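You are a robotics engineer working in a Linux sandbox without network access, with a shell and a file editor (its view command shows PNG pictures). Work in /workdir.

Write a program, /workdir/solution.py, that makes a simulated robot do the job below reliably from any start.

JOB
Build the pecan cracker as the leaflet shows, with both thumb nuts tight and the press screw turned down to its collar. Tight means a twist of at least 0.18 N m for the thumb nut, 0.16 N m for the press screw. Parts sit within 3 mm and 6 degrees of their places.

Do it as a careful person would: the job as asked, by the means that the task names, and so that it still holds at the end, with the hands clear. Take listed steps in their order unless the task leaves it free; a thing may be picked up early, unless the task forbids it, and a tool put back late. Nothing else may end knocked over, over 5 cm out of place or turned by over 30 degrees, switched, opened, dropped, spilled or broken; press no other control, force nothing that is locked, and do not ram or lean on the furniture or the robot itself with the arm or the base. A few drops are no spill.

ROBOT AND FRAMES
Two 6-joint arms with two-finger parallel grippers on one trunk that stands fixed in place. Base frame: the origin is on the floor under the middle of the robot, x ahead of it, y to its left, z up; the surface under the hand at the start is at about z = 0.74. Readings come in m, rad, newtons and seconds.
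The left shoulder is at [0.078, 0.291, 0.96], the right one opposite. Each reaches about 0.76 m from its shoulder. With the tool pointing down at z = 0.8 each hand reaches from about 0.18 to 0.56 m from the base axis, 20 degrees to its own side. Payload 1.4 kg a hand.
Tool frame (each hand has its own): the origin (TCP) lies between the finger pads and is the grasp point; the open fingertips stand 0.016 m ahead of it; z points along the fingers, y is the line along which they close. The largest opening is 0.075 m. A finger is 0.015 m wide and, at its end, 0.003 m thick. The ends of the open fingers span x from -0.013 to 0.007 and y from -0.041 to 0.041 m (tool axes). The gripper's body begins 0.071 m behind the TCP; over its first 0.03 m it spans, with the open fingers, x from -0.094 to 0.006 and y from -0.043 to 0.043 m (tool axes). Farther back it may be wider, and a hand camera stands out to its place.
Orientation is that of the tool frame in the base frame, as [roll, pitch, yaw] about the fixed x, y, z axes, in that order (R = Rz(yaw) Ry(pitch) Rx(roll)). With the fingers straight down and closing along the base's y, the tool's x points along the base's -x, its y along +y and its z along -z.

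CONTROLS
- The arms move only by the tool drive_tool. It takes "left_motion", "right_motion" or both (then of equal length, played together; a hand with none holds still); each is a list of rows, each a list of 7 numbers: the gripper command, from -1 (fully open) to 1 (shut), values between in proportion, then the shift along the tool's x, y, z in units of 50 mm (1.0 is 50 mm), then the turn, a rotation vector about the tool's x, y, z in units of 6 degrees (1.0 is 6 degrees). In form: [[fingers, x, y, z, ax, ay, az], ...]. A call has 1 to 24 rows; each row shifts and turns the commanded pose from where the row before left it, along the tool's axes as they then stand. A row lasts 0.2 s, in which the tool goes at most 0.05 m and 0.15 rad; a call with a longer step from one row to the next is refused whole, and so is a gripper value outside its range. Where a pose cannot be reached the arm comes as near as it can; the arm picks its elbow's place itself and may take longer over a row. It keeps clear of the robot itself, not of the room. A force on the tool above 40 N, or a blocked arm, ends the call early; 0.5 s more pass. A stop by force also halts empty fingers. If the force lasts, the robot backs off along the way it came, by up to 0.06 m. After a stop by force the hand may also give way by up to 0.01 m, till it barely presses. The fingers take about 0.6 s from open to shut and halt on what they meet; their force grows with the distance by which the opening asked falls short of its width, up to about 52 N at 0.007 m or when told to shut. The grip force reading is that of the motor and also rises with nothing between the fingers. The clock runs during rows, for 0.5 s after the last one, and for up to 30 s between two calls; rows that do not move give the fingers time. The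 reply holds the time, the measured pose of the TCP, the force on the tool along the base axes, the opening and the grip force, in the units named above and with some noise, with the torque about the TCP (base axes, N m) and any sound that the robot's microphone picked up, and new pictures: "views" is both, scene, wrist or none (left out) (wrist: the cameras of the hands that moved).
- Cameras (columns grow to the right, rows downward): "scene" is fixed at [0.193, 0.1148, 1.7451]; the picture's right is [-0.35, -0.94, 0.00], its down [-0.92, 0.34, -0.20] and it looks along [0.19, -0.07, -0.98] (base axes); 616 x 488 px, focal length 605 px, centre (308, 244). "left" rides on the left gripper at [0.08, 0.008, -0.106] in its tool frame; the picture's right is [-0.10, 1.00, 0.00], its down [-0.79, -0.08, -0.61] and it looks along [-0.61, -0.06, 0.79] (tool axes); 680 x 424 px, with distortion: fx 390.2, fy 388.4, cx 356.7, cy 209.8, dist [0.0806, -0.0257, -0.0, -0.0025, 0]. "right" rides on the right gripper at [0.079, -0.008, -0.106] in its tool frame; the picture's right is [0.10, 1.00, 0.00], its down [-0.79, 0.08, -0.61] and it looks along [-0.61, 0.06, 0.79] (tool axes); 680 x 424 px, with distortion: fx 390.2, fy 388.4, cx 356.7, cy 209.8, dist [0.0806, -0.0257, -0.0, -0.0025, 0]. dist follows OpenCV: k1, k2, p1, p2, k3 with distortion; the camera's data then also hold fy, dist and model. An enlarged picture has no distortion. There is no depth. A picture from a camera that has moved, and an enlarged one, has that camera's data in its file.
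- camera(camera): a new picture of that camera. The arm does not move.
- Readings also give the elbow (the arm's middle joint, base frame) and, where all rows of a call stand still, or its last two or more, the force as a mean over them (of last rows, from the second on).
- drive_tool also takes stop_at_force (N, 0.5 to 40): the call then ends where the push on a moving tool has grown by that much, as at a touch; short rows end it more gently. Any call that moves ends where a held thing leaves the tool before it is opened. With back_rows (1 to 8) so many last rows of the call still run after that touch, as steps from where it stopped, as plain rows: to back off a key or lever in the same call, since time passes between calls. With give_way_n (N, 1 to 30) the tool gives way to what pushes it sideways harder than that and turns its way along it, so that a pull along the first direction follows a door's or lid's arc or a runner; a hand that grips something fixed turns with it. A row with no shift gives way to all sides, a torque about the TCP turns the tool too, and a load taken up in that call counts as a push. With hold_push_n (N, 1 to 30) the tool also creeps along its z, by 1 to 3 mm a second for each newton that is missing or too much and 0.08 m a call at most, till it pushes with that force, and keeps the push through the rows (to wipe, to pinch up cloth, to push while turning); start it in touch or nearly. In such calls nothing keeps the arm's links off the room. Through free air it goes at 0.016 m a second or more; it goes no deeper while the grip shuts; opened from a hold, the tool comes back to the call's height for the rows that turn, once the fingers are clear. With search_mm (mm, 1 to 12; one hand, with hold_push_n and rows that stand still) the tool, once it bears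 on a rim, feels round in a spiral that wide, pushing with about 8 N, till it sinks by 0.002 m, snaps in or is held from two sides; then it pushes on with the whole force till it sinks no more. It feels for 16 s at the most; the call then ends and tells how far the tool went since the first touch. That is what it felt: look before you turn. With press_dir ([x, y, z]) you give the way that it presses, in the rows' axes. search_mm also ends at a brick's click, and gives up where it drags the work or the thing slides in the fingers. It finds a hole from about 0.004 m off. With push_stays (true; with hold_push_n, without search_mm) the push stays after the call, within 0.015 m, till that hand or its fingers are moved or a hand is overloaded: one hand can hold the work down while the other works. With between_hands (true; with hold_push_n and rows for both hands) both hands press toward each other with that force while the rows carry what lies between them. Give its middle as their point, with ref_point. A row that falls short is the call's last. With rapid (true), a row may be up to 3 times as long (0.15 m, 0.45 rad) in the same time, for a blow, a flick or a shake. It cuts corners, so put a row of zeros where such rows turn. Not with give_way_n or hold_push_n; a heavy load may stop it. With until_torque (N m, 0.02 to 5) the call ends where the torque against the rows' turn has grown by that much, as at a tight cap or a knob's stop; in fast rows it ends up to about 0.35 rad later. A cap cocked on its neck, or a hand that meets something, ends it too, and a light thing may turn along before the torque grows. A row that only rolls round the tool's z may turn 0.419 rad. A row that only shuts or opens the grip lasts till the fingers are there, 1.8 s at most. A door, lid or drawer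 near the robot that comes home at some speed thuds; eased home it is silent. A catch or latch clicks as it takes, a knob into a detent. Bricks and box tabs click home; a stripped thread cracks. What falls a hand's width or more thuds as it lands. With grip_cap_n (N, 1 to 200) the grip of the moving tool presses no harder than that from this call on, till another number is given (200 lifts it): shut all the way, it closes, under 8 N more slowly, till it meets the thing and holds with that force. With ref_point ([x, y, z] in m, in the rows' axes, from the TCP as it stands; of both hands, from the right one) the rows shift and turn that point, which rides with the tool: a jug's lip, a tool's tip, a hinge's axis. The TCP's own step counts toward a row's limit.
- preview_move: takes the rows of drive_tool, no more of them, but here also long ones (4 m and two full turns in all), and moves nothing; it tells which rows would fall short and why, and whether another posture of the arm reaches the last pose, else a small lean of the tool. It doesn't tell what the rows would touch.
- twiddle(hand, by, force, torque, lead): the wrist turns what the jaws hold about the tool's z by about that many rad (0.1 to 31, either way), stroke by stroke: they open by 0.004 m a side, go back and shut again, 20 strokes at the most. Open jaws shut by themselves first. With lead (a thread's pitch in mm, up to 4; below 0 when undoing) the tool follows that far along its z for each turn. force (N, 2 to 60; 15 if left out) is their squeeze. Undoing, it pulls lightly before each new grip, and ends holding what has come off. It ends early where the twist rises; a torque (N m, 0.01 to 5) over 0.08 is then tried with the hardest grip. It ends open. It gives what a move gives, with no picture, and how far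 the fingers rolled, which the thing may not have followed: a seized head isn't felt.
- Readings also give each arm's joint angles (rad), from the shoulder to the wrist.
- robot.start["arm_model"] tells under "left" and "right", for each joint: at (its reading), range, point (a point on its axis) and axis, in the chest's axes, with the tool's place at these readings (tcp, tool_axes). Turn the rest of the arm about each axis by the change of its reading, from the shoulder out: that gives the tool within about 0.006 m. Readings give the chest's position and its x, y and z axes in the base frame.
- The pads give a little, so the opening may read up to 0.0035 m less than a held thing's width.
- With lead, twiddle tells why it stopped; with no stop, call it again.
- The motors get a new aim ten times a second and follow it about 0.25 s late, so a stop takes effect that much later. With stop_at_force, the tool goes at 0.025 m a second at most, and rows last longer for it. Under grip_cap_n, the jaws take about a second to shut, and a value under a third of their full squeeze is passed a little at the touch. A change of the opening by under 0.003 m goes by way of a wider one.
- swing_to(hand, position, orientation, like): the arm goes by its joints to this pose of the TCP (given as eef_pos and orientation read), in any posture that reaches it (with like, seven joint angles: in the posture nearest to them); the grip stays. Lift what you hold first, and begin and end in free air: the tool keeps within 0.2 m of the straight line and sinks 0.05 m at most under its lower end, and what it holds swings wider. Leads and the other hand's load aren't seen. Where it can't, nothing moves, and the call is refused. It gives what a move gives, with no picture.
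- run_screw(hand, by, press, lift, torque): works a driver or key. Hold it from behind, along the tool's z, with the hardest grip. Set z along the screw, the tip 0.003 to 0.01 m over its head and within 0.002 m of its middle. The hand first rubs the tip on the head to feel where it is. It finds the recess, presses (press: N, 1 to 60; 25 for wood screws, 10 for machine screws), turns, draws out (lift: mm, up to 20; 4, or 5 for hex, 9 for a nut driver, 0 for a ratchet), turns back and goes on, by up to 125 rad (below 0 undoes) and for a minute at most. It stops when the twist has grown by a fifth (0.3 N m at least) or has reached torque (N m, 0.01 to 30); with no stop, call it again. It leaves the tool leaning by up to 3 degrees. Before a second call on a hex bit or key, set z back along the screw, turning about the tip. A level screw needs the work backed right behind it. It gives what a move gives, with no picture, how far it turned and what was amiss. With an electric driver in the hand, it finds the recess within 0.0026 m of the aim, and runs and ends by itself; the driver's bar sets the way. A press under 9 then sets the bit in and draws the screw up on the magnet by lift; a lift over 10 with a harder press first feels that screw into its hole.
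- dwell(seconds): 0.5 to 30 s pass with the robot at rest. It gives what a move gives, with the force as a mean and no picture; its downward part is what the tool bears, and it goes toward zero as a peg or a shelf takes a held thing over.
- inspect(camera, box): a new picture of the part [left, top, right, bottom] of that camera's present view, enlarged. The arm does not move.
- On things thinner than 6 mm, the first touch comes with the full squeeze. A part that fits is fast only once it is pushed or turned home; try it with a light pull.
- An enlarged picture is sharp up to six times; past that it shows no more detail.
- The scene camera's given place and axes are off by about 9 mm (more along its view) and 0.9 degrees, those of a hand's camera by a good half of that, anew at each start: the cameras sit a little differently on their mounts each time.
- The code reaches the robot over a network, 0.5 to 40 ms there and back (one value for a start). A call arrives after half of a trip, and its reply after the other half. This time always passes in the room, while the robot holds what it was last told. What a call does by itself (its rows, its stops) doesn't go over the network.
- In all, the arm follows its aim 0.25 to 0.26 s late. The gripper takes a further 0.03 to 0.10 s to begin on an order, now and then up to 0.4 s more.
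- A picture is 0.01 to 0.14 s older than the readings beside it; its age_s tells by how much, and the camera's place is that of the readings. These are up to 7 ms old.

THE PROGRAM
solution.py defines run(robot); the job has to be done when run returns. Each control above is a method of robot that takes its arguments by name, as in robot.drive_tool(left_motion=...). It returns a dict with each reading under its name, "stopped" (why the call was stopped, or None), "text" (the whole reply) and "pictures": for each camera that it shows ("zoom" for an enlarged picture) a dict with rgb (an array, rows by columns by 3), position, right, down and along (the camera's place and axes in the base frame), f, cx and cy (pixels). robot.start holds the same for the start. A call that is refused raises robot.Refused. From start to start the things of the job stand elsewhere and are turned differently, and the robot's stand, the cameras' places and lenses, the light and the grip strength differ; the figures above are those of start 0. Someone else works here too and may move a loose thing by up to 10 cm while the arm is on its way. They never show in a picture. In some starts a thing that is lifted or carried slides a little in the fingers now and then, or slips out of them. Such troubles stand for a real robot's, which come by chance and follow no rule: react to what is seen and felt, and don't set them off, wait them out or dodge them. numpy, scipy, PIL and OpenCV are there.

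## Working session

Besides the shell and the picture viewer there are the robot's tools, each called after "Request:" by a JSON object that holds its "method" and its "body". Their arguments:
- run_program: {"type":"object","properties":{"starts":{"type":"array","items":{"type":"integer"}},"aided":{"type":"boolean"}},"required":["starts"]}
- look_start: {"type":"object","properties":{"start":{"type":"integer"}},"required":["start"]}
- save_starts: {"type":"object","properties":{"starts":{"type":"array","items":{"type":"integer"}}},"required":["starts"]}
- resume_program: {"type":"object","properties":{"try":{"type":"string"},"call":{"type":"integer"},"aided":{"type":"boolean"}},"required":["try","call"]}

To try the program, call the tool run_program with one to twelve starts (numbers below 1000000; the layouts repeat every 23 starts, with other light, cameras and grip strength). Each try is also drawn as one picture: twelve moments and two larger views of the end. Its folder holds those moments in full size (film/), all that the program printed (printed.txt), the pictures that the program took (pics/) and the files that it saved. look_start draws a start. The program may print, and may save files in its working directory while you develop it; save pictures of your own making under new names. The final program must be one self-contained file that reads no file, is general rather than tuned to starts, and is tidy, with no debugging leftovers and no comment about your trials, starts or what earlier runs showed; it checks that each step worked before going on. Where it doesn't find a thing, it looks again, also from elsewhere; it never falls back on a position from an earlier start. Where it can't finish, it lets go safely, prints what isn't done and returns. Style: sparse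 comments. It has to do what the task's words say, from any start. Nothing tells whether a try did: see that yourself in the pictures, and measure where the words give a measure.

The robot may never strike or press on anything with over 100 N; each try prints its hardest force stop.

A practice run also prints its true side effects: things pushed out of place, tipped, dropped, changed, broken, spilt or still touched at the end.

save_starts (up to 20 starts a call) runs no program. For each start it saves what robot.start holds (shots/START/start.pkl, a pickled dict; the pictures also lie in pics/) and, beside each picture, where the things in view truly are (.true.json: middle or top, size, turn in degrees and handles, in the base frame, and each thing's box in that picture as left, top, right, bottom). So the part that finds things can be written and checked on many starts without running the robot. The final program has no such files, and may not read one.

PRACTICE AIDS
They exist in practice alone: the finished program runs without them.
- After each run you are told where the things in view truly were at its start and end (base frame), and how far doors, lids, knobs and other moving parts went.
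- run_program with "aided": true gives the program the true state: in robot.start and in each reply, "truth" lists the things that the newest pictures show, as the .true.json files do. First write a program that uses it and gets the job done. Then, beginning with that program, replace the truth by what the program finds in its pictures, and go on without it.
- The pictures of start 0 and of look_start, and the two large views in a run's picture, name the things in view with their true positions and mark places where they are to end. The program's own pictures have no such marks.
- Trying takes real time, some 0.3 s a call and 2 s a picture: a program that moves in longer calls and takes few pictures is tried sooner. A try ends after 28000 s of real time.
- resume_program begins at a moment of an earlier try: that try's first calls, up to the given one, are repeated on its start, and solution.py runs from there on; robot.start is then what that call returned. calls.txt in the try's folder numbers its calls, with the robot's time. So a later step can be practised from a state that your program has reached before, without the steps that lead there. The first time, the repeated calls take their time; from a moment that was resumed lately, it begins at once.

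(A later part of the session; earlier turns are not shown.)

```bash
cd /workdir/dev && ls && cat mk.sh && wc -l a_math.py b_view.py c_arm.py d_plan.py e_job.py && diff -q e_job.py v11/e_job.py; cat e_job.py
```

```text
a_math.py
b_view.py
b_view_v1.py
c_arm.py
cal.pkl
d_plan.py
data.py
dbg.py
e1.py
e10.py
e11.py
e12.py
e13.py
e14.py
e15.py
e16.py
e17.py
e18.py
e19.py
e2.py
e20.py
e21.py
e22.py
e3.py
e4.py
e5.py
e6.py
e7.py
e8.py
e9.py
e_job.py
ed.py
ex.py
kin0.py
last.py
lay.py
layouts.pkl
ld.py
lib0.py
lib1.py
mk.sh
mont.py
old_b_view.py
old_c_arm.py
p1.py
p2.py
p3.py
p4.py
p5.py
p6.py
plot.py
st.py
t1.py
t10.py
t11.py
t12.py
t13.py
t14.py
t15.py
t16.py
t17.py
t18.py
t19.py
t2.py
t20.py
t21.py
t22.py
t23.py
t24.py
t25.py
t26.py
t27.py
t28.py
t29.py
t3.py
t30.py
t31.py
t32.py
t33.py
t34.py
t35.py
t36.py
t37.py
t38.py
t4.py
t40.py
t41.py
t42.py
t43.py
t44.py
t45.py
t46.py
t47.py
t48.py
t49.py
t5.py
t50.py
t51.py
t52.py
t53.py
t54.py
t55.py
t56.py
t57.py
t58.py
t59.py
t6.py
t60.py
t61.py
t62.py
t63.py
t64.py
t65.py
t7.py
t8.py
t9.py
tr.sh
v1
v10
v11
v2
v3
v4
v5
v6
v7
v8
v9
vis0.py
ws.py
x_dev.py
y_cap.py
y_drop.py
y_exp.py
y_haul.py
y_rock.py
y_upend.py
#!/bin/bash
cd /workdir/dev; cat a_math.py b_view.py c_arm.py d_plan.py e_job.py "$@" > ../solution.py; python3 -m pyflakes ../solution.py 2>/dev/null | head; python3 -c "import ast;ast.parse(open('/workdir/solution.py').read())"
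   162 a_math.py
   581 b_view.py
   386 c_arm.py
   395 d_plan.py
   655 e_job.py
  2179 total


# ---------------------------------------------------------------- finding things

class Scout:
    """Moves the hands through free air and keeps the map of the room true."""
    STANDING = [0.01, 0.01, 0.004, 0.006, 0.006, 0.2]
    UPENDED = [0.01, 0.01, 0.004, 0.04, 0.04, 0.2]
    FALLEN = [0.005, 0.005, 0.005, 0.2, 0.2, 0.2]
    HELD = [0.003, 0.003, 0.003, 0.05, 0.05, 0.1]
    FITTED = [0.0015, 0.0015, 0.004, 0.03, 0.03, 0.2]
    GOOD, VAGUE = 0.55, 0.02
    # Survey stations: x, y, z, heading, pitch. The right arm takes their mirror images.
    TOUR = [(0.34, 0.3, 1.02, -0.5, 0.1), (0.22, 0.3, 0.97, 0, -0.2), (0.22, 0.08, 0.97, 0, -0.2),
            (0.34, 0.2, 1.02, 0.5, 0.1), (0.42, 0.2, 1.02, -1, 0.2), (0.46, 0.1, 1.02, 0, 0.3),
            (0.46, 0.34, 1.02, 0, 0.3), (0.34, 0.3, 1.02, 1, 0.1)]
    # Calibration views of the base: turn, pitch, side lean.
    DANCE = [(0, 0.15, 0), (-0.6, 0.1, 0.15), (-1.2, 0, -0.2), (-0.4, -0.1, -0.2),
             (0.5, 0.25, 0.2), (1.2, 0, 0.15), (0.6, -0.1, -0.1), (0.1, 0.3, 0)]

    def __init__(self, robot):
        self.rig = Rig(robot)
        self.belief, self.arms = self.rig.belief, list(self.rig.arms.values())
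        self.room, self.calibrated = Room(self.belief), []

    def ceiling(self, arm):
        return self.room.top() + Fingers.END + 0.03 + (arm.holds.HOLD if arm.holds else 0)

    def rise(self, arm):
        if arm.pose()[2, 3] < self.ceiling(arm) - 0.008:
            arm.glide(raised(arm, arm.pose(), self.ceiling(arm)), 0.012)

    def skim(self, arm, way, last):
        """Follows a way as far below it as things allow, so that a part that slips does not fall far.
        It ends at most `last` below."""
        held = apply(arm.hold, corners(arm.holds))
        balls = np.vstack([hand_balls(arm.width), np.pad(held, ((0, 0), (0, 1)))]) + [0, 0, 0, 0.025]
        poses = [arm.expected(q) for q in way]
        drops = np.array([max(itertools.takewhile(lambda d: self.room.lets_pass(arm, shift(z=-d) @ T, balls),
                                                  np.arange(0, 0.2, 0.01)), default=0) for T in poses])
        drops[-1] = np.clip(last, 0, drops[-1])
        along = np.cumsum([0] + [norm(gap(B, A) * np.repeat([1, 0.08], 3)) for A, B in zip(poses, poses[1:])])
        drops = np.min(drops + 1.5 * (np.abs(along - along[:, None]) - 0.02).clip(0), 1)
        poses = [shift(z=-d) @ T for d, T in zip(drops, poses)]
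        arm.glide(poses[0], 0.012)
        arm.trace(poses[1:])

    def fly(self, arm, goal):
        """Goes over everything to a pose, keeping away from the far side of the table."""
        z = self.ceiling(arm)
        low = arm.holds and arm.pose()[2, 3] < z - 0.04
        if not low:
            self.rise(arm)
        here = arm.pose()
        stations = [raised(arm, T, z, 0.44) for T in (here, goal) if norm(T[:2, 3] - arm.shoulder) > 0.46
                    and abs(bearing(arm, goal[:3, 3]) - bearing(arm, here[:3, 3])) > 0.2]
        stations = [arm.solve(T) for T in (*stations, raised(arm, goal, z))]
        if low:
            self.skim(arm, arm.route(arm.solve(raised(arm, here, z)), *stations), z - goal[2, 3])
        else:
            arm.swing(*stations)
        arm.anchor()
        if goal[2, 3] < z and norm(gap(goal, arm.pose())[:2]) < 0.02:
            arm.glide(goal, 0.012)
        if norm(gap(goal, arm.pose())[:3]) > 0.025:
            raise Trouble(f'the {arm.side} arm did not get there')

    def park(self, arm):
        if not arm.parked:
            side = np.sign(arm.shoulder[1])
            self.fly(arm, rigid(hand_axes(0.8 * side), (0.22, 0.47 * side, 0.96)))
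            arm.parked = True

    def make_way(self, arm):
        for other in self.arms:
            if other is not arm:
                self.park(other)

    def travel(self, arm, goal):
        self.make_way(arm)
        self.fly(arm, goal)

    def vantage(self, arm, point, heading, without=None):
        """A pose from which the hand's camera has a free view of a point, or None."""
        for turn, pitch in itertools.product((heading, bearing(arm, point), 0), rad([0, 10, -10, 20, -20, 30, 40])):
            R = hand_axes(turn, pitch)
            T = looking(arm, point, R, self.ceiling(arm) + (R @ arm.mount[:3, 3])[2] - point[2])
            if arm.solve(T) is not None and not self.room.hides(arm, T, point, without):
                return T
        return None

    def overlook(self, arm, point, heading, without=None):
        T = self.vantage(arm, point, heading, without)
        if T is None:
            raise Trouble(f'the {arm.side} hand finds no place to look from')
        self.travel(arm, T)

    def examine(self, eye, view, guesses, spans, spread=None):
        """Which of the guessed shapes is about at its guessed pose, and where exactly; None if none is."""
        camera, kinds = eye.camera(), {}
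        for (shape, guess), span in itertools.product(guesses, spans):
            up = guess[2, 2]
            free = spread or (self.STANDING if up > 0.995 else self.UPENDED if up < -0.995 else self.FALLEN)
            fit = match(view, shape, inv(camera) @ guess, free, (8, 6, 4, 3, 2), span, None, shape.TURNS[0])
            kinds.setdefault((shape, round(up, 1)), []).append(fit)
        rough = [(shape, fit) for (shape, _), fits in kinds.items()
                 for fit in sorted(fits, key=Fit.evidence, reverse=True)[:1 + len(fits) // 8]]
        shape, best = max(rough, key=lambda r: r[1].merit())
        if best.merit() > (0.45 if len(guesses) > 9 else 0.2):
            rough = [r for r in rough if r[1].merit() > 0.6 * best.merit()]
            shape, best = refine(eye.zoom(view, shape, best.M), rough)
            if best.merit() > self.GOOD:
                return Thing(shape, camera @ best.M, eye, len(guesses) < 10 or best.score > 0.75 and best.seen > 70)
        return None

    def identify(self, eye, view, shapes, guess, span, strays=()):
        """Finds a loose thing near a guess; for strays the guess only tells where to look."""
        sighting = eye.camera()[:3, 3], waist(shapes[0], guess), yaw_of(guess)
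        guesses = [g for shape in shapes
                   for g in (self.room.guesses(shape, *sighting) if shape in strays else [(shape, guess)])]
        thing = self.examine(eye, view, guesses, [span] + [span + 0.015] * (shapes == [Bridge] and Bridge in strays))
        if thing and thing.stands:
            thing.pose = shift(*thing.middle) @ rigid(rz(yaw_of(thing.pose)), -thing.shape.WAIST * UP)
        return thing

    def survey(self, eye, view=None):
        """Notes all that a camera sees. Without the base to go by, a hand's camera looks only for that."""
        room, view = self.room, view or eye.view()
        adrift = eye in self.arms and not room.has_base
        view.blockers = eye.blockers([(Bush if shape is Bridge else shape, pose) for shape, pose in room.parts()])
        colours = Colours(view, eye.camera(), self.belief.table)
        view.blockers = eye.blockers(room.cracker())
        if not adrift:
            room.note_ground(colours)
        for shapes, guess in colours.suspects(room.strays):
            shapes = [shape for shape in shapes if room.missing(shape) and (shape is Base or not adrift)]
            if not shapes or room.explains(shapes, guess, eye):
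                continue
            if Base in shapes:
                self.belief.place_base(guess)
                room.has_base = bool(self.sight(eye))
            elif Block in shapes:
                room.enter(Thing(Block, guess, eye))
            elif thing := self.identify(eye, view, shapes, guess, 0.012, room.strays):
                room.enter(thing)

    def stations(self, arms):
        """Poses to search from: round the cracker if a part may have fallen there, then all over the table."""
        point = apply(self.belief.base(), 0.06 * UP)
        for arm, turn in itertools.product(arms, (0, -1.3, 1.3) if self.room.has_base and self.room.strays else ()):
            yield arm, self.vantage(arm, point, bearing(arm, point) + turn)
        for arm, (x, y, z, heading, pitch) in itertools.product(arms, self.TOUR):
            side = np.sign(arm.shoulder[1])
            yield arm, rigid(hand_axes(side * heading, pitch), (x, side * y, z))

    def seek(self, found):
        """Looks from one place after another until `found` holds."""
        if not found():
            for arm in self.arms:
                self.park(arm)
            self.survey(self.rig.scene)
        for arm, T in self.stations([arm for arm in self.arms if arm.holds] or self.arms):
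            if found():
                break
            if T is not None:
                self.travel(arm, T)
                self.survey(arm)
        return found()

    def fit_base(self, view, camera, doubt):
        """The best fit of the base; the more its pose or the camera's is in doubt, the wider the search."""
        base = self.belief.base()
        fits = [match(view, Base, inv(camera) @ base, 4 * doubt, (4, 3, 2, 2))] if doubt[:3].max() < 0.002 else []
        tilts, turns = ((0, -0.07, 0.07) if d > self.VAGUE else (0,) for d in (doubt[3:5].max(), doubt[5]))
        for a, b, c in sorted(itertools.product(tilts, tilts, turns), key=norm):
            if all(fit.score < (0.7 if len(turns) == 1 else 0.8) for fit in fits):
                start = inv(rigid(rot([a, b, 0]) @ camera[:3, :3], camera[:3, 3])) @ base @ rigid(rz(c))
                fits.append(match(view, Base, start, [0.01] * 3 + [0.05] * 3, (14, 10, 6, 4, 3, 2, 2), 3 * doubt[:2].max()))
        return max(fits, key=Fit.evidence)

    def sight(self, eye, view=None):
        """Learns from a picture of the base. Tells whether it was where it should be; None if that is unclear."""
        belief, view = self.belief, view or eye.view(self.room.parts())

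        def miss(M):
            return lambda x: untwist(inv(M) @ inv(eye.camera(x)) @ belief.base(x))

        doubt = np.sqrt(np.diag(belief.spread(miss(inv(eye.camera()) @ belief.base()))))
        fit = self.fit_base(view, eye.camera(), doubt)
        if fit.seen < (60 if doubt[5] > self.VAGUE else 15 if fit.score > self.GOOD else 40) or 0.4 < fit.score <= self.GOOD:
            return None
        noise = np.linalg.inv(fit.info + 100 * np.eye(6)) + np.diag([1e-4] * 3 + [5e-4] * 3) ** 2
        if doubt[3:5].max() > self.VAGUE and fit.score < 0.78:
            noise += np.diag(doubt / 2) ** 2
        return bool(fit.score > self.GOOD and belief.learn(miss(fit.M), noise, 60))

    def watch_base(self, arm):
        """Takes a good look at the base, which may have been moved. Returns the picture, or None if it is unclear."""
        view = arm.view(self.room.parts())
        there = self.sight(arm, view)
        if there is False:
            self.belief.place_base(self.belief.base())
            if not self.sight(arm, view):
                self.lose_base(arm)
        return None if there is None else view

    def lose_base(self, arm):
        self.room.has_base = False
        if arm not in self.calibrated:
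            self.belief.forget(arm.side)
        raise Trouble('the base is not where it was')

    def calibrate(self, arm):
        """Looks at the base from several sides, to learn the errors of the joints and the camera."""
        views = []
        for turn, pitch, side in self.DANCE:
            point = apply(self.belief.base(), 0.04 * UP)
            for more in np.arange(0, 0.6, 0.1):
                R = rz(bearing(arm, point)) @ rot([0, -more, 0]) @ hand_axes(turn, pitch, side)
                T = looking(arm, point, R, max(0.25, self.ceiling(arm) + (R @ arm.mount[:3, 3])[2] - point[2]))
                if arm.solve(T) is not None:
                    self.travel(arm, T)
                    if view := self.watch_base(arm):
                        views.append(view)
                        if len(views) > 3:
                            self.survey(arm, view)
                    break
        if len(views) < 2:
            self.lose_base(arm)
        arm.learn_fingers(views)
        self.calibrated.append(arm)

    def get_ready(self):
        if not self.seek(lambda: self.room.has_base):
            raise Lost('the base was not found')
        for arm in sorted(self.arms, key=lambda a: norm(a.shoulder - self.belief.base()[:2, 3])):
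            if arm not in self.calibrated:
                self.calibrate(arm)


# ---------------------------------------------------------------- taking and putting down

class Porter(Scout):
    """Finds the loose parts, takes them and puts them down."""

    def __init__(self, robot):
        super().__init__(robot)
        self.planner, self.grip = Planner(self), None

    def confirm(self, arm, thing, heading):
        """Looks at a loose thing and its surroundings from above; it may have been moved."""
        room = self.room
        self.overlook(arm, thing.middle, heading, thing)
        room.loose.remove(thing)
        view = arm.view(room.cracker())
        shapes = [Cup, Nut] if thing.shape in (Cup, Nut) and room.missing(Cup) else [thing.shape]
        seen = self.identify(arm, view, shapes, thing.pose, 0.01 + thing.error, room.strays)
        if seen:
            room.enter(seen)
        self.survey(arm, view)
        return seen if seen in room.all(thing.shape) else None

    def fetch(self, shape, goal):
        """Takes a part in a grip that can bring it to `goal`, if need be after moving and righting it.
        Returns the grip, or None if the part is there already."""
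        self.grip, moves = None, 0
        for _ in range(8):
            for arm in self.arms:
                if arm.holds:
                    self.set_aside(arm)
< truncated lines 417-465 >
...r), slack=(0.002, 0.004, 0.03, 0.08), tries=3)
        arm.glide(tool(0.003), 0.006)
        if not hidden(tool(0)):
            look(0)
        for up in (0, 0.005):
            if arm.settle(tool(up), slack=(0.0008, 0.0008, 0.01, 0.03), tries=5) > 7:
                raise Trouble(f'the fingers do not get round the {shape.name}')
            arm.fingers(0)
            if arm.width < shape.WIDTH + 0.006:
                break
            arm.fingers(shape.OPEN)
        self.room.loose.remove(thing)
        arm.holds, arm.hold = shape, inv(arm.pose()) @ thing.pose
        self.check_width(arm, shape)
        taken = arm.pose()
        arm.glide(shift(z=0.03) @ taken, 0.006)
        if arm.pose()[2, 3] < taken[2, 3] + 0.014:
            arm.glide(taken, 0.004)
            self.let_go(arm)
            raise Trouble(f'the {shape.name} does not come away')

    def check_width(self, arm, shape):
        if not 0.68 * shape.WIDTH < arm.width < shape.WIDTH + 0.006:
            arm.holds = None
            raise Trouble(f'the {shape.name} is not between the fingers')

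    def check_hold(self, arm):
        """Measures how the part sits in the fingers. Tells whether it was seen there."""
        self.check_width(arm, arm.holds)
        view, tool = arm.view(self.room.standing()), arm.pose()
        view.blockers.pop()
        slid = [(arm.holds, tool @ rigid(rot(turn)) @ arm.hold)
                for turn in 0.15 * np.array([(0, 0, 0), (0, 1, 0), (0, -1, 0), (0, 0, 1), (0, 0, -1)])]
        seen = self.examine(arm, view, slid[:1], [0], self.HELD) or self.examine(arm, view, slid, [0.008], self.HELD)
        if seen:
            arm.hold = inv(tool) @ seen.pose
        return bool(seen)

    def carrying(self, arm, place, heading):
        """The tool's pose that has the held part at a place, turned as far as may be to suit a heading."""
        turn = wrap(heading - heading_of(place @ inv(arm.hold)))
        return place @ rigid(rz(round(turn / np.pi) * np.pi if arm.holds is Bridge else turn)) @ inv(arm.hold)

    def let_go(self, arm, way=UP):
        arm.anchor()
        arm.holds = None
        arm.fingers(arm.width + 0.014)
        arm.glide(shift(*0.03 * way) @ arm.pose(), 0.006)

    def set_aside(self, arm):
        """Puts the held part down on a free spot, as near upright as may be."""
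        self.check_hold(arm)
        shape, place = arm.holds, self.planner.place_aside(arm)
        self.travel(arm, shift(z=0.02) @ place @ inv(arm.hold))
        self.check_hold(arm)
        goal = place @ inv(arm.hold)
        arm.glide(arm.hover(goal, 0.008), 0.005)
        arm.settle(arm.hover(goal, 0.005), arm.hold[:3, 3], (0.003, 0.0015, 0.01, 0.05))
        arm.sink(0.008)
        self.room.enter(Thing(shape, arm.pose() @ arm.hold, arm))
        self.room.upset.add(shape)
        self.let_go(arm, -arm.pose()[:3, 2])


# ---------------------------------------------------------------- the job

class Job(Porter):
    STEPS = [('the anvil cup in its ring', Cup, 0), ('the bridge on the posts', Bridge, 0),
             ('the first thumb nut tight', Nut, -Base.POST), ('the second thumb nut tight', Nut, Base.POST),
             ('the press screw down to its collar', Screw, 0)]
    CLUTCH = {Nut: 30, Screw: 16}
    IDLE, TIGHT = 0.1, 0.3
    FAR, PATIENCE = 0.55, 9

    def __init__(self, robot):
        super().__init__(robot)
        self.todo, self.hauls = self.STEPS, 0

    def seat(self, x, z):
        return self.belief.base() @ shift(x, 0, z)

    def height(self, arm):
        return (arm.pose() @ arm.hold)[2, 3] - self.belief.table

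    def approach(self, arm, x, heading):
        self.belief.jostle()
        for turn in (0, -0.6, 0.6):
            self.overlook(arm, self.seat(x / 2, 0.06)[:3, 3], heading + turn)
            if self.watch_base(arm):
                return
        self.lose_base(arm)

    def too_far(self):
        far = self.planner.stretch(self.belief.base()) > self.FAR + 0.025 * bool(self.hauls)
        return far and self.hauls < 3 and not self.room.seated(Bridge, 0) and not any(arm.holds for arm in self.arms)

    def draw_near(self):
        """Slides a base that stands at the end of the arms' reach toward the robot, pulling as lightly as will do."""
        middle = self.seat(0, 0)[:3, 3]
        arm = min(self.arms, key=lambda a: norm(a.shoulder - middle[:2]))
        self.overlook(arm, middle - [0.12, 0, 0], 0)
        self.survey(arm)
        if not (plan := self.planner.hauling()):
            return
        grip, x, way = plan
        arm, along, pull = grip.arm, way / norm(way), 4.0
        arm.fingers(Post.OPEN)
        self.approach(arm, x, grip.take)
        tool = grip_pose(Post, self.seat(x, 0), grip.take, grip.pitch)
        self.travel(arm, shift(z=0.03) @ tool)
        arm.glide(tool, 0.006)
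        arm.settle(tool, slack=(0.0015, 0.003, 0.02, 0.06), tries=3)
        arm.fingers(0)
        self.check_width(arm, Post)
        start, gone, self.room.has_base = arm.pose(), 0.0, False
        while gone < norm(way) - 0.01 and pull < 25:
            arm.glide(shift(*(gone + 0.015) * along) @ start, 0.003, shift(*gone * along) @ start, pull * along)
            before, gone = gone, gap(arm.pose(), start)[:3] @ along
            pull += 2 * (gone < before + 0.009)
        self.let_go(arm)
        self.overlook(arm, middle + gone * along, grip.take)
        self.survey(arm)

    def insert(self, grip, x):
        """Slides the held part onto the cracker; a threaded one is also started on its thread."""
        arm, shape = grip.arm, grip.arm.holds

        def tool(z):
            return self.carrying(arm, self.seat(x, z), grip.put)

        self.approach(arm, x, grip.put)
        if not self.check_hold(arm):
            raise Trouble(f'the {shape.name} sits badly in the hand')
        self.travel(arm, tool(shape.TOUCH + 0.02))
        if self.sight(arm) is False:
            raise Trouble('the base is not where it was')
        arm.glide(tool(shape.TOUCH + 0.007), 0.004)
        self.check_hold(arm)
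        for _ in range(3):
            self.sight(arm)
            before = arm.q
            miss = arm.settle(arm.hover(tool(shape.TOUCH), 0.004), arm.hold[:3, 3],
                              (0.0005, 0.0012, 0.01, 0.006 if shape is Bridge else 0.05), 5)
            if arm.q is before:
                break
        if miss > 4:
            raise Trouble(f'the {shape.name} does not line up')
        arm.sink(0.008)
        if self.height(arm) < shape.TOUCH - 0.0015:
            arm.glide(tool(shape.REST - 0.0015), 0.002, tool(shape.TOUCH - 0.004), -2 * UP)
            if shape is Bridge and self.height(arm) > Base.STEP - 0.004 and self.rock(arm, tool(Base.STEP - 0.005)):
                arm.glide(tool(shape.REST - 0.0015), 0.002, tool(self.height(arm)), -2 * UP)
        if self.height(arm) > shape.REST + 0.002:
            arm.feel_way_in()
        self.check_width(arm, shape)
        if self.height(arm) > shape.REST + 0.002:
            raise Trouble(f'the {shape.name} does not slide home')
        seated, arm.holds = tool(shape.REST), None
        self.room.fitted.append(Thing(shape, shift(x, 0, shape.REST)))
        if shape.LEAD and not self.start_thread(arm, seated, self.seat(x, 0)[:3, 3], grip.sweep):
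            arm.holds = self.room.fitted.pop().shape
            raise Trouble(f'the thread of the {shape.name} has not taken')
        self.let_go(arm)

    def rock(self, arm, tool):
        """Works a bridge that has caught on the posts' steps to and fro. Tells whether it got over them."""
        for k in range(8):
            turned = spun(tool, self.seat(0, 0)[:3, 3], 0.02 * (k % 3 - 1))
            arm.trace([turned] * 2, 3 * rz(2.4 * k)[:, 0] - 2 * UP)
            if self.height(arm) < Base.STEP - 0.004:
                return True
        return False

    def start_thread(self, arm, tool, pivot, sweep):
        """Turns the gripped part with a light press; a light pull then tells whether the thread has taken."""
        turns = [spun(tool, pivot, -a) for a in np.linspace(0, sweep, math.ceil(sweep / 0.143) + 1)[1:]]
        turns = list(itertools.takewhile(lambda T: arm.solve(T, 0.03) is not None, turns)) or [tool]
        arm.trace(turns, -4 * UP)
        before = self.height(arm)
        arm.glide(shift(z=0.007) @ turns[-1], 0.002, turns[-1])
        if self.height(arm) > before + 0.004:
            return False
        arm.glide(turns[-1], 0.002)
        return True

    def inspect(self, arm, part):
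        """Where a fitted part is seen, in the base's frame; None if it does not show."""
        self.belief.jostle()
        view = arm.view(self.room.parts())
        self.sight(arm, view)
        view.blockers = arm.blockers(self.room.cracker(part))
        seen = self.examine(arm, view, [(part.shape, self.belief.base() @ part.pose)], [0, 0.006], self.FITTED)
        return inv(self.belief.base()) @ seen.pose if seen else None

    def check_seat(self, arm, part):
        """A part that is not seen on its seat counts as loose again."""
        point = (self.belief.base() @ part.pose)[:3, 3]
        for turn in (0, -0.7, 0.7):
            self.overlook(arm, point, self.grip.put + turn, part)
            pose = self.inspect(arm, part)
            if (pose is not None and norm(pose[:2, 3]) < 0.003 and pose[2, 3] < part.pose[2, 3] + 0.004
                    and tilt_of(pose) < rad(5)):
                return
        self.room.fitted.remove(part)
        self.room.enter(Thing(part.shape, self.belief.base() @ part.pose, arm))
        raise Trouble(f'the {part.shape.name} is not on its seat')

    def tighten(self, part, x):
        """Runs a threaded part down stroke by stroke, in a grip that slips before harm is done."""
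        shape = part.shape
        grip = self.planner.turning(part, self.belief.base() @ part.pose)
        if not grip:
            raise Trouble(f'no hand can turn the {shape.name}')
        arm, last, near = grip.arm, grip.put - grip.sweep, False

        def tool(heading):
            return grip_pose(shape, self.belief.base() @ part.pose, heading, grip.pitch)

        def first():
            flats = yaw_of(self.belief.base() @ part.pose)
            return grip.put + 0.1 - ((grip.put + 0.1 - flats) % shape.period if shape is Screw else 0.1)

        def now():
            return last + grip.sweep / 2 + wrap(heading_of(arm.pose()) - last - grip.sweep / 2)

        def arc_to(heading):
            return [tool(h) for h in np.linspace(now(), heading, math.ceil(abs(heading - now()) / 0.143) + 1)[1:]]

        def look():
            pose = self.inspect(arm, part)
            if pose is not None and norm(pose[:2, 3] - [x, 0]) < 0.003:
                part.pose = upright(pose)

        arm.fingers(shape.OPEN - 0.006)
        self.approach(arm, x, grip.put)
        self.travel(arm, shift(z=0.025) @ tool(first()))
        look()
        arm.glide(tool(first()), 0.005)
        for count in range(round(30 * np.pi / grip.sweep)):
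            if near or count % 4 == 1:
                look()
            if count:
                arm.trace(arc_to(first()))
            arm.settle(tool(first()), slack=(0.0012, 0.0012, 0.025, 0.06), tries=3)
            arm.fingers(0, 200 if near else self.CLUTCH[shape])
            self.check_width(arm, shape)
            start = now()
            if near and self.pull_tight(arm, tool, start):
                self.let_go(arm)
                return look()
            if near:
                near = False
            else:
                z = part.pose[2, 3]
                free = arm.trace(arc_to(last), -3 * UP * (z > shape.REST - 0.0005),
                                 until_torque=0.35 if z > shape.HOME + 0.003 else 0.25)
                near = not free or arm.read('torque')[2] > self.IDLE + 0.13 or z < shape.HOME
            turned = start - now()
            part.pose = part.pose @ rigid(rz(-turned), -shape.LEAD * turned / (2 * np.pi) * UP)
            arm.anchor()
            arm.fingers(shape.OPEN - 0.006)
        raise Trouble(f'the {shape.name} does not come tight')

    def pull_tight(self, arm, tool, start):
        """Turns on in small steps until the twist is well over what is asked."""
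        most = 0.0
        for step in range(1, 16):
            arm.trace([tool(start - rad(1.2) * step)])
            most = max(most, arm.read('torque')[2] - self.IDLE)
            if most > self.TIGHT or step > 4 and most < 0.08:
                break
        return most > 0.8 * self.TIGHT

    def mount(self, shape, x):
        self.get_ready()
        if not shape.LEAD and self.too_far():
            self.hauls += 1
            self.draw_near()
            self.get_ready()
        if not self.room.seated(shape, x):
            if self.grip and self.grip.arm.holds or self.fetch(shape, self.seat(x, shape.REST)):
                self.insert(self.grip, x)
                if not shape.LEAD:
                    self.check_seat(self.grip.arm, self.room.seated(shape, x))
            else:
                self.room.fitted.append(Thing(shape, shift(x, 0, shape.REST)))
        if shape.LEAD:
            part = self.room.seated(shape, x)
            self.tighten(part, x)
            if part.pose[2, 3] > shape.HOME + 0.003:
                raise Trouble(f'the {shape.name} binds before it is down')

    def recover(self, arm, keep):
        """Gets a hand back into free air; unless told to keep it, it puts down what it holds."""
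        if not arm.parked:
            arm.anchor()
            if arm.holds and arm.width < 0.6 * arm.holds.WIDTH:
                arm.holds = None
            if not arm.holds:
                arm.fingers(min(max(arm.width + 0.014, 0.04), Arm.OPENING))
            self.rise(arm)
        if arm.holds and not keep:
            self.set_aside(arm)

    def attempt(self, step, *arguments):
        """Runs a step and returns how much went wrong: 0 if nothing did."""
        try:
            step(*arguments)
        except (Trouble, self.rig.robot.Refused, ValueError, IndexError, cv2.error) as trouble:
            print(f'Setback: {trouble}')
            return getattr(trouble, 'WEIGHT', 1)
        return 0

    def build(self):
        setbacks = 0
        for arm in self.arms:
            self.attempt(arm.anchor)
        while self.todo and setbacks < self.PATIENCE:
            _, shape, x = self.todo[0]
            setback = self.attempt(self.mount, shape, x)
            if not setback:
                self.todo, setbacks = self.todo[1:], 0
            else:
                setbacks += setback
                self.room.upset.add(shape)
                for arm in self.arms:
                    self.attempt(self.recover, arm, setbacks % 3 > 0)
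        for arm in self.arms:
            if arm.holds:
                self.attempt(self.recover, arm, False)
            self.attempt(self.park, arm)
        if self.todo:
            print('Not done: ' + ', '.join(step[0] for step in self.todo))


def run(robot):
    Job(robot).build()
```

```bash
cd /workdir/dev && cat a_math.py && cat c_arm.py
```

```text
"""Builds the pecan cracker: anvil cup, bridge, two thumb nuts, press screw."""
import contextlib
import functools
import itertools
import math
from dataclasses import dataclass

import cv2
import numpy as np
from scipy.spatial.transform import Rotation

rad = np.radians
norm = np.linalg.norm
UP = np.array([0.0, 0.0, 1.0])
DOWN = np.diag([-1.0, 1.0, -1.0])


class Trouble(Exception):
    """A step did not come out as it should."""
    WEIGHT = 1


class Lost(Trouble):
    """A long search came to nothing."""
    WEIGHT = 3


# ---------------------------------------------------------------- rigid motions

def rot(v):
    x, y, z = v
    a = math.sqrt(x * x + y * y + z * z)
    K = np.array([[0, -z, y], [z, 0, -x], [-y, x, 0.0]])
    if a < 1e-9:
        return np.eye(3) + K
    return np.eye(3) + math.sin(a) / a * K + (1 - math.cos(a)) / a ** 2 * K @ K


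def rotvec(R):
    return Rotation.from_matrix(R).as_rotvec()


def rz(a):
    return rot([0, 0, a])


def rigid(R=np.eye(3), p=(0, 0, 0)):
    T = np.eye(4)
    T[:3, :3], T[:3, 3] = R, p
    return T


def shift(x=0.0, y=0.0, z=0.0):
    return rigid(p=(x, y, z))


def inv(T):
    return rigid(T[:3, :3].T, -T[:3, :3].T @ T[:3, 3])


def apply(T, X):
    return np.asarray(X, float) @ T[:3, :3].T + T[:3, 3]


def twist(x):
    return rigid(rot(x[3:]), x[:3])


def untwist(T):
    return np.r_[T[:3, 3], rotvec(T[:3, :3])]


def gap(A, B):
    """Shift and turn that lead from pose B to pose A, in the room's axes."""
    return np.r_[A[:3, 3] - B[:3, 3], rotvec(A[:3, :3] @ B[:3, :3].T)]


def wrap(a, period=2 * np.pi):
    return (a + period / 2) % period - period / 2


def yaw_of(T):
    return math.atan2(T[1, 0], T[0, 0])


def tilt_of(T):
    return math.acos(np.clip(T[2, 2], -1, 1))


def upright(T):
    return rigid(rz(yaw_of(T)), T[:3, 3])


def heading_of(tool):
    return math.atan2(-tool[1, 0], -tool[0, 0])


def spun(T, pivot, by):
    """T turned about the upright line through a point."""
    return rigid(rz(by), pivot - rz(by) @ pivot) @ T


def hand_axes(heading, pitch=0.0, side=0.0):
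    """Fingers down, the camera facing `heading`; pitch swings the fingers that way."""
    return rz(heading) @ rot([0, -pitch, 0]) @ rot([side, 0, 0]) @ DOWN


class Chain:
    """Kinematics of one arm, from the model that the robot gives."""
    JOINTS = [0, 1, 3, 4, 5, 6]
    SQUARE = np.array([0, 0, np.pi / 2, 0, np.pi / 2, 0])

    def __init__(self, model, chest):
        pick = self.JOINTS
        self.at = np.array(model['at'])[pick]
        self.limits = np.array(model['range'])[pick]
        self.points = apply(chest, np.array(model['point'])[pick])
        axes = np.array(model['axis'])[pick] @ chest[:3, :3].T
        self.axes = axes / norm(axes, axis=1, keepdims=True)
        u, _, v = np.linalg.svd(np.array(model['tool_axes']).T)
        self.tool = chest @ rigid(u @ v, model['tcp'])
        self.square = tool, axes, points = self.frames(self.SQUARE)
        self.wrist = apply(inv(tool), points[5] + axes[5] * (axes[5] @ (points[4] - points[5])))

    def frames(self, q):
        R, t = np.eye(3), np.zeros(3)
        axes, points = np.empty((6, 3)), np.empty((6, 3))
        for i in range(6):
            axes[i], points[i] = R @ self.axes[i], R @ self.points[i] + t
            R = R @ rot(self.axes[i] * (q[i] - self.at[i]))
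            t = points[i] - R @ self.points[i]
        return rigid(R, t) @ self.tool, axes, points

    def fk(self, q):
        return self.frames(q)[0]

    def jacobian(self, q, point=None):
        T, axes, points = self.frames(q)
        return np.vstack([np.cross(axes, (T[:3, 3] if point is None else point) - points).T, axes.T])

    def ik(self, T, margin=0.0):
        """The elbow-up joint angles for a tool pose, or None."""
        tool, axes, points = self.square
        foot = points[0]
        wrist = apply(T, self.wrist) - foot
        bearing = math.atan2(wrist[1], wrist[0])
        R = rz(-bearing) @ T[:3, :3] @ tool[:3, :3].T
        pitch, side, spin = math.atan2(-R[2, 0], R[0, 0]), math.asin(np.clip(R[1, 0], -1, 1)), math.atan2(-R[1, 2], R[1, 1])
        shoulder, elbow, knuckle, middle = (complex(p[0] - foot[0], p[2] - foot[2])
                                            for p in (*points[1:4], apply(tool, self.wrist)))
        upper, fore = elbow - shoulder, knuckle - elbow
        span = complex(norm(wrist[:2]), wrist[2]) - (middle - knuckle) * np.exp(-1j * pitch) - shoulder
        bend = (abs(span) ** 2 + abs(upper) ** 2 - abs(fore) ** 2) / (2 * abs(span) * abs(upper))
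        if abs(bend) > 0.998:
            return None
        first = span / abs(span) * abs(upper) * np.exp(1j * math.acos(bend))
        a, b = -np.angle(first / upper), -np.angle((span - first) / fore)
        turns = [bearing * axes[0, 2], a, b - a, wrap(pitch - b), side * axes[4, 2], spin * axes[5, 0]]
        q = self.SQUARE + turns
        inside = (q > self.limits[:, 0] + margin) & (q < self.limits[:, 1] - margin)
        return q if inside.all() else None


# ---------------------------------------------------------------- what the pictures have told

class Belief:
    """A Kalman filter for the errors of joints and camera mounts, and for the base's place."""
    FIRST = {'left': 0, 'right': 33, 'scene': 66}
    BASE, TABLE = slice(72, 75), 75
    FLEX = rad([0, 3, 1, 7, 7, 0])
    PLAY = rad([0.14, 0.04, 0.0, 0.0, 0.08, 0.06])
    SLACK = rad([0.07, 0.05, 0.05, 0.06, 0.06, 0.05])

    def __init__(self):
        arm = np.r_[[0.006] * 3, rad([0.7] * 3), rad([0.8, 1, 1, 2, 2, 3]), self.SLACK, self.SLACK, self.FLEX / 2,
                    0.002, 0.002, 0.003]
        self.doubt = np.r_[arm, arm, 0.009, 0.009, 0.015, rad([0.9] * 3), 0.02, 0.02, 0.15, 0.002]
        self.x, self.P = np.zeros(len(self.doubt)), np.diag(self.doubt ** 2)
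        self.x[self.TABLE] = 0.74

    def part(self, camera, k, x=None):
        """Block k of a camera's errors: mount, joint offsets, gear play, passing slack, flex, root."""
        first = self.FIRST[camera] + 6 * k
        return (self.x if x is None else x)[first:first + 6]

    @property
    def table(self):
        return self.x[self.TABLE]

    def base(self, x=None):
        x = self.x if x is None else x
        bx, by, yaw = x[self.BASE]
        return rigid(rz(yaw), (bx, by, x[self.TABLE]))

    def reset(self, at, values):
        self.x[at], self.P[at], self.P[:, at] = values, 0, 0
        self.P[at, at] = np.diag(self.doubt[at] ** 2)

    def forget(self, side):
        self.reset(slice(self.FIRST[side], self.FIRST[side] + 33), 0)

    def place_base(self, pose):
        """Forgets where the base was, and takes a rough new place that is turned the same way round."""
        yaw = self.x[self.BASE][2]
        self.reset(self.BASE, (*pose[:2, 3], yaw + wrap(yaw_of(pose) - yaw, np.pi)))

    def jostle(self):
        """The base stands loose, so work on it may shift it a little."""
        self.P[self.BASE, self.BASE] += np.diag([0.0007, 0.0007, 0.007]) ** 2

    def fade_slack(self, side, moved):
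        first = self.FIRST[side] + 18
        at, keep = slice(first, first + 6), np.exp(-np.abs(moved) / rad(1.0))
        self.x[at] *= keep
        self.P[at] *= keep[:, None]
        self.P[:, at] *= keep
        self.P[at, at] += np.diag((1 - keep ** 2) * self.SLACK ** 2)

    def slopes(self, f, x):
        y = f(x)
        return y, np.stack([(f(x + 1e-6 * e) - y) / 1e-6 for e in np.eye(len(x))], 1)

    def spread(self, f):
        H = self.slopes(f, self.x)[1]
        return H @ self.P @ H.T

    def learn(self, residual, noise, gate=np.inf):
        """Takes in one observation, unless it is too surprising."""
        x = self.x
        for _ in range(3):
            r, H = self.slopes(residual, x)
            r += H @ (self.x - x)
            S = H @ self.P @ H.T + noise
            K = np.linalg.solve(S, H @ self.P).T
            x, before = self.x - K @ r, x
            if np.abs(x - before).max() < 0.003:
                break
        if r @ np.linalg.solve(S, r) > gate:
            return False
        A = np.eye(len(x)) - K @ H
        self.x, self.P = x, A @ self.P @ A.T + K @ noise @ K.T
        return True


# ---------------------------------------------------------------- cameras and arms

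class Eye:
    """The fixed camera over the table."""
    ERROR = 0.025

    def __init__(self, rig, side):
        self.rig, self.side, self.belief = rig, side, rig.belief
        self.mount = View(rig.first_picture(side)).stated

    def lens(self, x=None):
        return self.mount @ twist(self.belief.part(self.side, 0, x))

    def camera(self, x=None):
        return self.lens(x)

    def carried(self):
        return []

    def blockers(self, known):
        """What may hide things from this camera, in its frame; `known` are shapes placed in the room."""
        back = inv(self.camera())
        return [(shape, back @ pose) for shape, pose in [*known, *self.carried()]]

    def view(self, known=()):
        view = View(self.rig.call('camera', camera=self.side)['pictures'][self.side])
        view.blockers = self.blockers(known)
        return view

    def zoom(self, view, shape, M):
        """An enlarged picture of a shape whose pose is given in the camera's frame."""
        point, radius = apply(M, shape.height / 2 * UP), max(1.3 * shape.radius + 0.006, 0.65 * shape.height)
        half = np.array([view.w / view.h, 1]) * np.clip(view.f[0] * radius / point[2], view.h / 11, view.h / 2.4)
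        middle = np.clip(view.project(point), half, [view.w, view.h] - half)
        corners = [int(v) for v in np.r_[middle - half, middle + half]]
        zoom = View(self.rig.call('inspect', camera=self.side, box=corners)['pictures']['zoom'])
        zoom.blockers = view.blockers
        return zoom


class Arm(Eye):
    """One arm, steered by its true poses. It keeps track of the pose that the robot was told."""
    ERROR = 0.008
    OPENING, STRAIGHT = 0.075, 0.4
    FRICTION = rad([0.45, 1.55, 0.95, 0.8, 0.8, 0.8])
    LAG = np.array([-FRICTION, FRICTION]) - rad([0, 0.3, 0.13, 0, 0, 0])
    SCATTER = rad([0.12, 0.2, 0.3, 0.23, 0.12, 0.14])
    STIFFNESS = np.array([80, 80, 80, 10, 10, 10])
    SUBSETS = [np.flatnonzero([k >> j & 1 for j in range(6)]) for k in range(1, 64)]

    def __init__(self, rig, side):
        super().__init__(rig, side)
        start = rig.reading
        self.chain = Chain(start['arm_model'][side], rigid(np.array(start['chest axes']).T, start['chest position']))
        self.shoulder = self.chain.points[0, :2]
        self.q, self.flank, self.grip = self.joints(), np.zeros(6), -1.0
        self.aim, self.load = self.chain.fk(self.q), self.levers(self.q)
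        self.mount, self.lag, self.shove = inv(self.aim) @ self.mount, self.LAG.copy(), np.full((2, 6), 0.85)
        self.holds, self.hold, self.parked = None, np.eye(4), False

    def read(self, name):
        return self.rig.reading[f'{self.side}_{name}']

    @property
    def width(self):
        return self.read('gripper_width')

    def joints(self):
        """The joint readings, refined by the finer reading of the tool's place."""
        q = np.array(self.read('joint angles'))[Chain.JOINTS]
        T = rigid(Rotation.from_euler('xyz', self.read('orientation')).as_matrix(), self.read('eef_pos'))
        w = 1 / np.array([5e-5] * 3 + [4e-4] * 3)
        A = np.vstack([self.chain.jacobian(q) * w[:, None], np.eye(6) / 6e-4])
        return q + np.linalg.lstsq(A, np.r_[gap(T, self.chain.fk(q)) * w, np.zeros(6)], rcond=None)[0]

    def update(self):
        q = self.joints()
        moved = np.where(np.abs(q - self.q) > rad(0.04), q - self.q, 0)
        self.q, self.flank = q, np.clip(self.flank + moved / rad(0.12), -1, 1)
        self.load = self.levers(q)
        self.belief.fade_slack(self.side, moved)

    def levers(self, q):
        """By how much the hand's weight has a longer lever on each joint than usual."""
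        T, axes, points = self.chain.frames(q)
        d = apply(T, [-0.044, 0, -0.12]) - points
        return axes[:, 1] * d[:, 0] - axes[:, 0] * d[:, 1] - [0, 0.4, 0.3, 0.04, 0, 0]

    def offsets(self, levers, x=None):
        return self.belief.part(self.side, 1, x) + (Belief.FLEX + self.belief.part(self.side, 4, x)) * levers

    def true_joints(self, x=None):
        play, slack = (self.belief.part(self.side, k, x) for k in (2, 3))
        return self.q + self.offsets(self.load, x) - (Belief.PLAY + play) * self.flank + slack

    def pose(self, x=None):
        return shift(*self.belief.part(self.side, 5, x)[:3]) @ self.chain.fk(self.true_joints(x))

    def camera(self, x=None):
        return self.pose(x) @ self.lens(x)

    def carried(self):
        return [(Fingers(self.width), self.pose())] + [(self.holds, self.pose() @ self.hold)] * bool(self.holds)

    def expected(self, q):
        """Where the tool would truly be at some joint readings."""
        return shift(*self.belief.part(self.side, 5)[:3]) @ self.chain.fk(q + self.offsets(self.levers(q)))

    def solve(self, T, margin=0.05):
        """The joint readings at which the tool is truly at T, or None."""
        q = self.chain.ik(shift(*-self.belief.part(self.side, 5)[:3]) @ T)
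        if q is None:
            return None
        q = q - self.offsets(self.levers(q))
        low, high = self.chain.limits.T
        return q if np.all((q > low + margin) & (q < high - margin)) and q[2] > self.STRAIGHT + margin else None

    def row(self, step):
        return [float(v) for v in (self.grip, *step[:3] / 0.05, *step[3:] / rad(6))]

    def drive(self, rows, **options):
        return self.rig.call('drive_tool', **{f'{self.side}_motion': rows}, **options)

    def send(self, aims, **stops):
        """Plays joint aims, one row each where the step allows it. Tells whether they were played to the end."""
        rows, poses, T, self.parked = [], [], self.aim, False
        for q in aims:
            whole = untwist(inv(T) @ self.chain.fk(q))
            n = math.ceil(max(norm(whole[:3]) / 0.049, norm(whole[3:]) / 0.149, 1e-6))
            for k in range(n):
                step = np.r_[rot(-whole[3:] * k / n) @ whole[:3], whole[3:]] / n
                T = T @ twist(step)
                rows.append(self.row(step))
                poses.append(T)
        for i in range(0, len(rows), 24):
            reply = self.drive(rows[i:i + 24], **stops)
            self.aim = poses[i:i + 24][-1]
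            if reply['stopped'] or 'out of reach' in reply['text']:
                self.anchor()
                if 'left the tool' in reply['text']:
                    self.holds = None
                if reply['stopped'] and not (stops and 'torque' in reply['stopped']):
                    raise Trouble(f"the {self.side} arm was {reply['stopped']}")
                return False
        return True

    def passes(self, stations):
        """Whether the robot would let the arm go by these joint positions."""
        rows, T, q = [], self.aim, self.q
        for goal in stations:
            for s in np.arange(1, 9) / 8:
                U = self.chain.fk(self.ahead(q + (goal - q) * s, np.sign(goal - q)))
                rows.append(self.row(untwist(inv(T) @ U)))
                T = U
            q = goal
        return 'every row is in reach' in self.rig.call('preview_move', **{f'{self.side}_motion': rows})['text']

    def anchor(self):
        """Tells the robot a known pose: the one at which the arm stands."""
        aim = self.chain.fk(self.ahead(self.q, 0))
        with contextlib.suppress(self.rig.robot.Refused):
            self.rig.call('swing_to', hand=self.side, position=aim[:3, 3].tolist(), like=list(self.read('joint angles')),
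                          orientation=Rotation.from_matrix(aim[:3, :3]).as_euler('xyz').tolist())
            self.aim = aim

    def strain(self, q):
        """The joints' friction relative to the usual; the shoulder's grows with the arm's reach."""
        return np.r_[1, norm(self.chain.fk(q)[:2, 3] - self.shoulder) / 0.4, 1, 1, 1, 1]

    def ahead(self, q, way):
        """The aims at which the joints reach q against friction, when they move in the given ways."""
        return q + self.strain(q) * (self.lag.mean(0) + way * (self.lag[1] - self.lag[0]) / 2)

    def follow(self, path, force=(0, 0, 0), **stops):
        """Runs along joint positions, leading each joint by its friction and by the force that is wanted."""
        aims, behind, band = [], self.q, rad(0.15)
        for q in path:
            behind = np.clip(behind, q - band, q + band)
            way, bend = (q - behind) / band, force @ self.chain.jacobian(q)[:3] / self.STIFFNESS
            if not aims:
                aims.append(self.ahead(self.q, 0.6 * way) + bend)
            aims.append(self.ahead(q, way) + bend)
        return self.send(aims + aims[-1:], **stops)

    def trace(self, poses, force=(0, 0, 0), **stops):
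        path = [self.solve(T, 0.01) for T in poses]
        if any(q is None for q in path):
            raise Trouble(f'the way is out of reach of the {self.side} arm')
        return self.follow(path, force, **stops)

    def glide(self, goal, step=0.02, start=None, force=(0, 0, 0)):
        """Moves the tool in a straight line."""
        start = self.pose() if start is None else start
        way = gap(goal, start)
        n = math.ceil(max(norm(way[:3]) / step, norm(way[3:]) / min(0.12, 8 * step), 1))
        self.trace([rigid(rot(way[3:] * s) @ start[:3, :3], start[:3, 3] + way[:3] * s)
                    for s in np.arange(1, n + 1) / n], force)

    def route(self, *stations):
        """The joints' way from station to station, without sagging between them."""
        path = []
        for start, goal in zip(stations, stations[1:]):
            n = math.ceil(np.abs((goal - start) / [0.08, 0.08, 0.1, 0.1, 0.1, 0.1]).max()) + 3
            low, high = (self.chain.fk(q)[2, 3] for q in (start, goal))
            for s in (1 - np.cos(np.pi * np.arange(1, n + 1) / n)) / 2:
                q = start + (goal - start) * s
                q[1] += max(low + (high - low) * s - self.chain.fk(q)[2, 3], 0) / self.chain.jacobian(q)[2, 1]
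                path.append(q)
        return path

    def swing(self, *stations):
        """Moves through the stations, and learns the joints' friction from where it ends."""
        start, goal = (self.q, *stations)[-2:]
        if self.follow(self.route(self.q, *stations)):
            short = np.clip((goal - self.q) / self.strain(goal), -rad(0.5), rad(0.5))
            for j in np.flatnonzero(np.abs(goal - start) > rad(4)):
                self.lag[int(goal[j] > start[j]), j] += 0.2 * short[j]

    def nudge(self, change):
        """A small step of some joints; the aim shakes so that they do not stick."""
        way, q = np.sign(change), self.q
        which = (way > 0).astype(int), np.arange(6)
        push = way * self.shove[which]
        shaken = [self.ahead(q + change, k * push) for k in (1.3, 0.7, 1.3, 0.7, 0.7)]
        if not self.send([self.ahead(q, 0.7 * push), *shaken]):
            return False
        moved = (self.q - q) * way
        more = 0.6 * (np.abs(change) - moved) / self.FRICTION + 0.1 * (moved < np.minimum(rad(0.1), np.abs(change) / 2))
        self.shove[which] = np.clip(self.shove[which] + np.clip(more, -0.3, 0.4), 0.4, 1.7)
        return True

    def settle(self, goal, point=(0, 0, 0), slack=(0.0005, 0.001, 0.012, 0.012), tries=8):
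        """Brings a point of the tool to its place, within a slack across, in height, in tilt and in turn."""
        across, height, tilt, turn = slack
        self.shove += 0.2 * (0.85 - self.shove)
        for left in range(tries, -1, -1):
            here = self.pose() @ shift(*point)
            J = self.chain.jacobian(self.true_joints(), here[:3, 3])
            W = np.eye(6)
            W[:2, 2] = -J[:2, 1] / J[2, 1]
            W /= np.array([across, across, height, tilt, tilt, turn])[:, None]
            miss, J = W @ gap(goal @ shift(*point), here), W @ J
            if norm(miss) < 1.2 or not left:
                return norm(miss)
            options = []
            for joints in self.SUBSETS:
                change = np.zeros(6)
                change[joints] = np.linalg.lstsq(J[:, joints], miss, rcond=None)[0]
                scatter = np.sum((J * self.SCATTER)[:, joints] ** 2)
                options.append((np.sum((miss - J @ change) ** 2) + 0.35 * scatter, change))
            cost, change = min(options, key=lambda o: o[0])
            if cost > 0.7 * miss @ miss:
                return norm(miss)
            taken_up = (Belief.PLAY + self.belief.part(self.side, 2)) * (np.sign(change) - self.flank)
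            if not self.nudge(np.where(change != 0, change + taken_up, 0)):
                return norm(miss)

    def hover(self, goal, height):
        """The pose from which the shoulder alone lowers the tool to `goal`."""
        way = self.chain.jacobian(self.true_joints(), goal[:3, 3])[:, 1]
        way *= height / way[2]
        return rigid(rot(way[3:]) @ goal[:3, :3], goal[:3, 3] + way[:3])

    def sink(self, by):
        change = np.eye(6)[1] * -by / self.chain.jacobian(self.q)[2, 1]
        self.follow([self.q + change * s for s in np.arange(1, 6) / 5])

    def feel_way_in(self):
        """Lets the robot press down and feel round, for a part that has caught on an edge."""
        self.anchor()
        self.drive([self.row(np.zeros(6))] * 4, hold_push_n=10, search_mm=3, press_dir=(-self.pose()[2, :3]).tolist())
        self.anchor()

    def fingers(self, width, force=200):
        self.grip = float(np.clip(1 - 2 * width / self.OPENING, -1, 1))
        reply = self.drive([self.row(np.zeros(6))] * (2 if width else 4), grip_cap_n=force)
        if reply['stopped'] or 'out of reach' in reply['text']:
            self.anchor()

    def learn_fingers(self, views):
        def expected(x=None):
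            return views[0].project(apply(inv(self.lens(x)), Fingers.tips(self.width)))
        tips = fingertips(views, expected())
        return tips is not None and self.belief.learn(lambda x: (expected(x) - tips).ravel(), 0.4 * np.eye(4), 25)


class Rig:
    def __init__(self, robot):
        self.robot, self.reading, self.belief = robot, dict(robot.start), Belief()
        self.arms = {}
        self.scene = Eye(self, 'scene')
        self.arms = {side: Arm(self, side) for side in ('left', 'right')}

    def call(self, name, **arguments):
        reply = getattr(self.robot, name)(**arguments)
        self.reading.update(reply)
        for arm in self.arms.values():
            arm.update()
            if reply['stopped']:
                arm.aim = arm.chain.fk(arm.q)
        return reply

    def first_picture(self, camera):
        return self.robot.start['pictures'].get(camera) or self.call('camera', camera=camera)['pictures'][camera]
```

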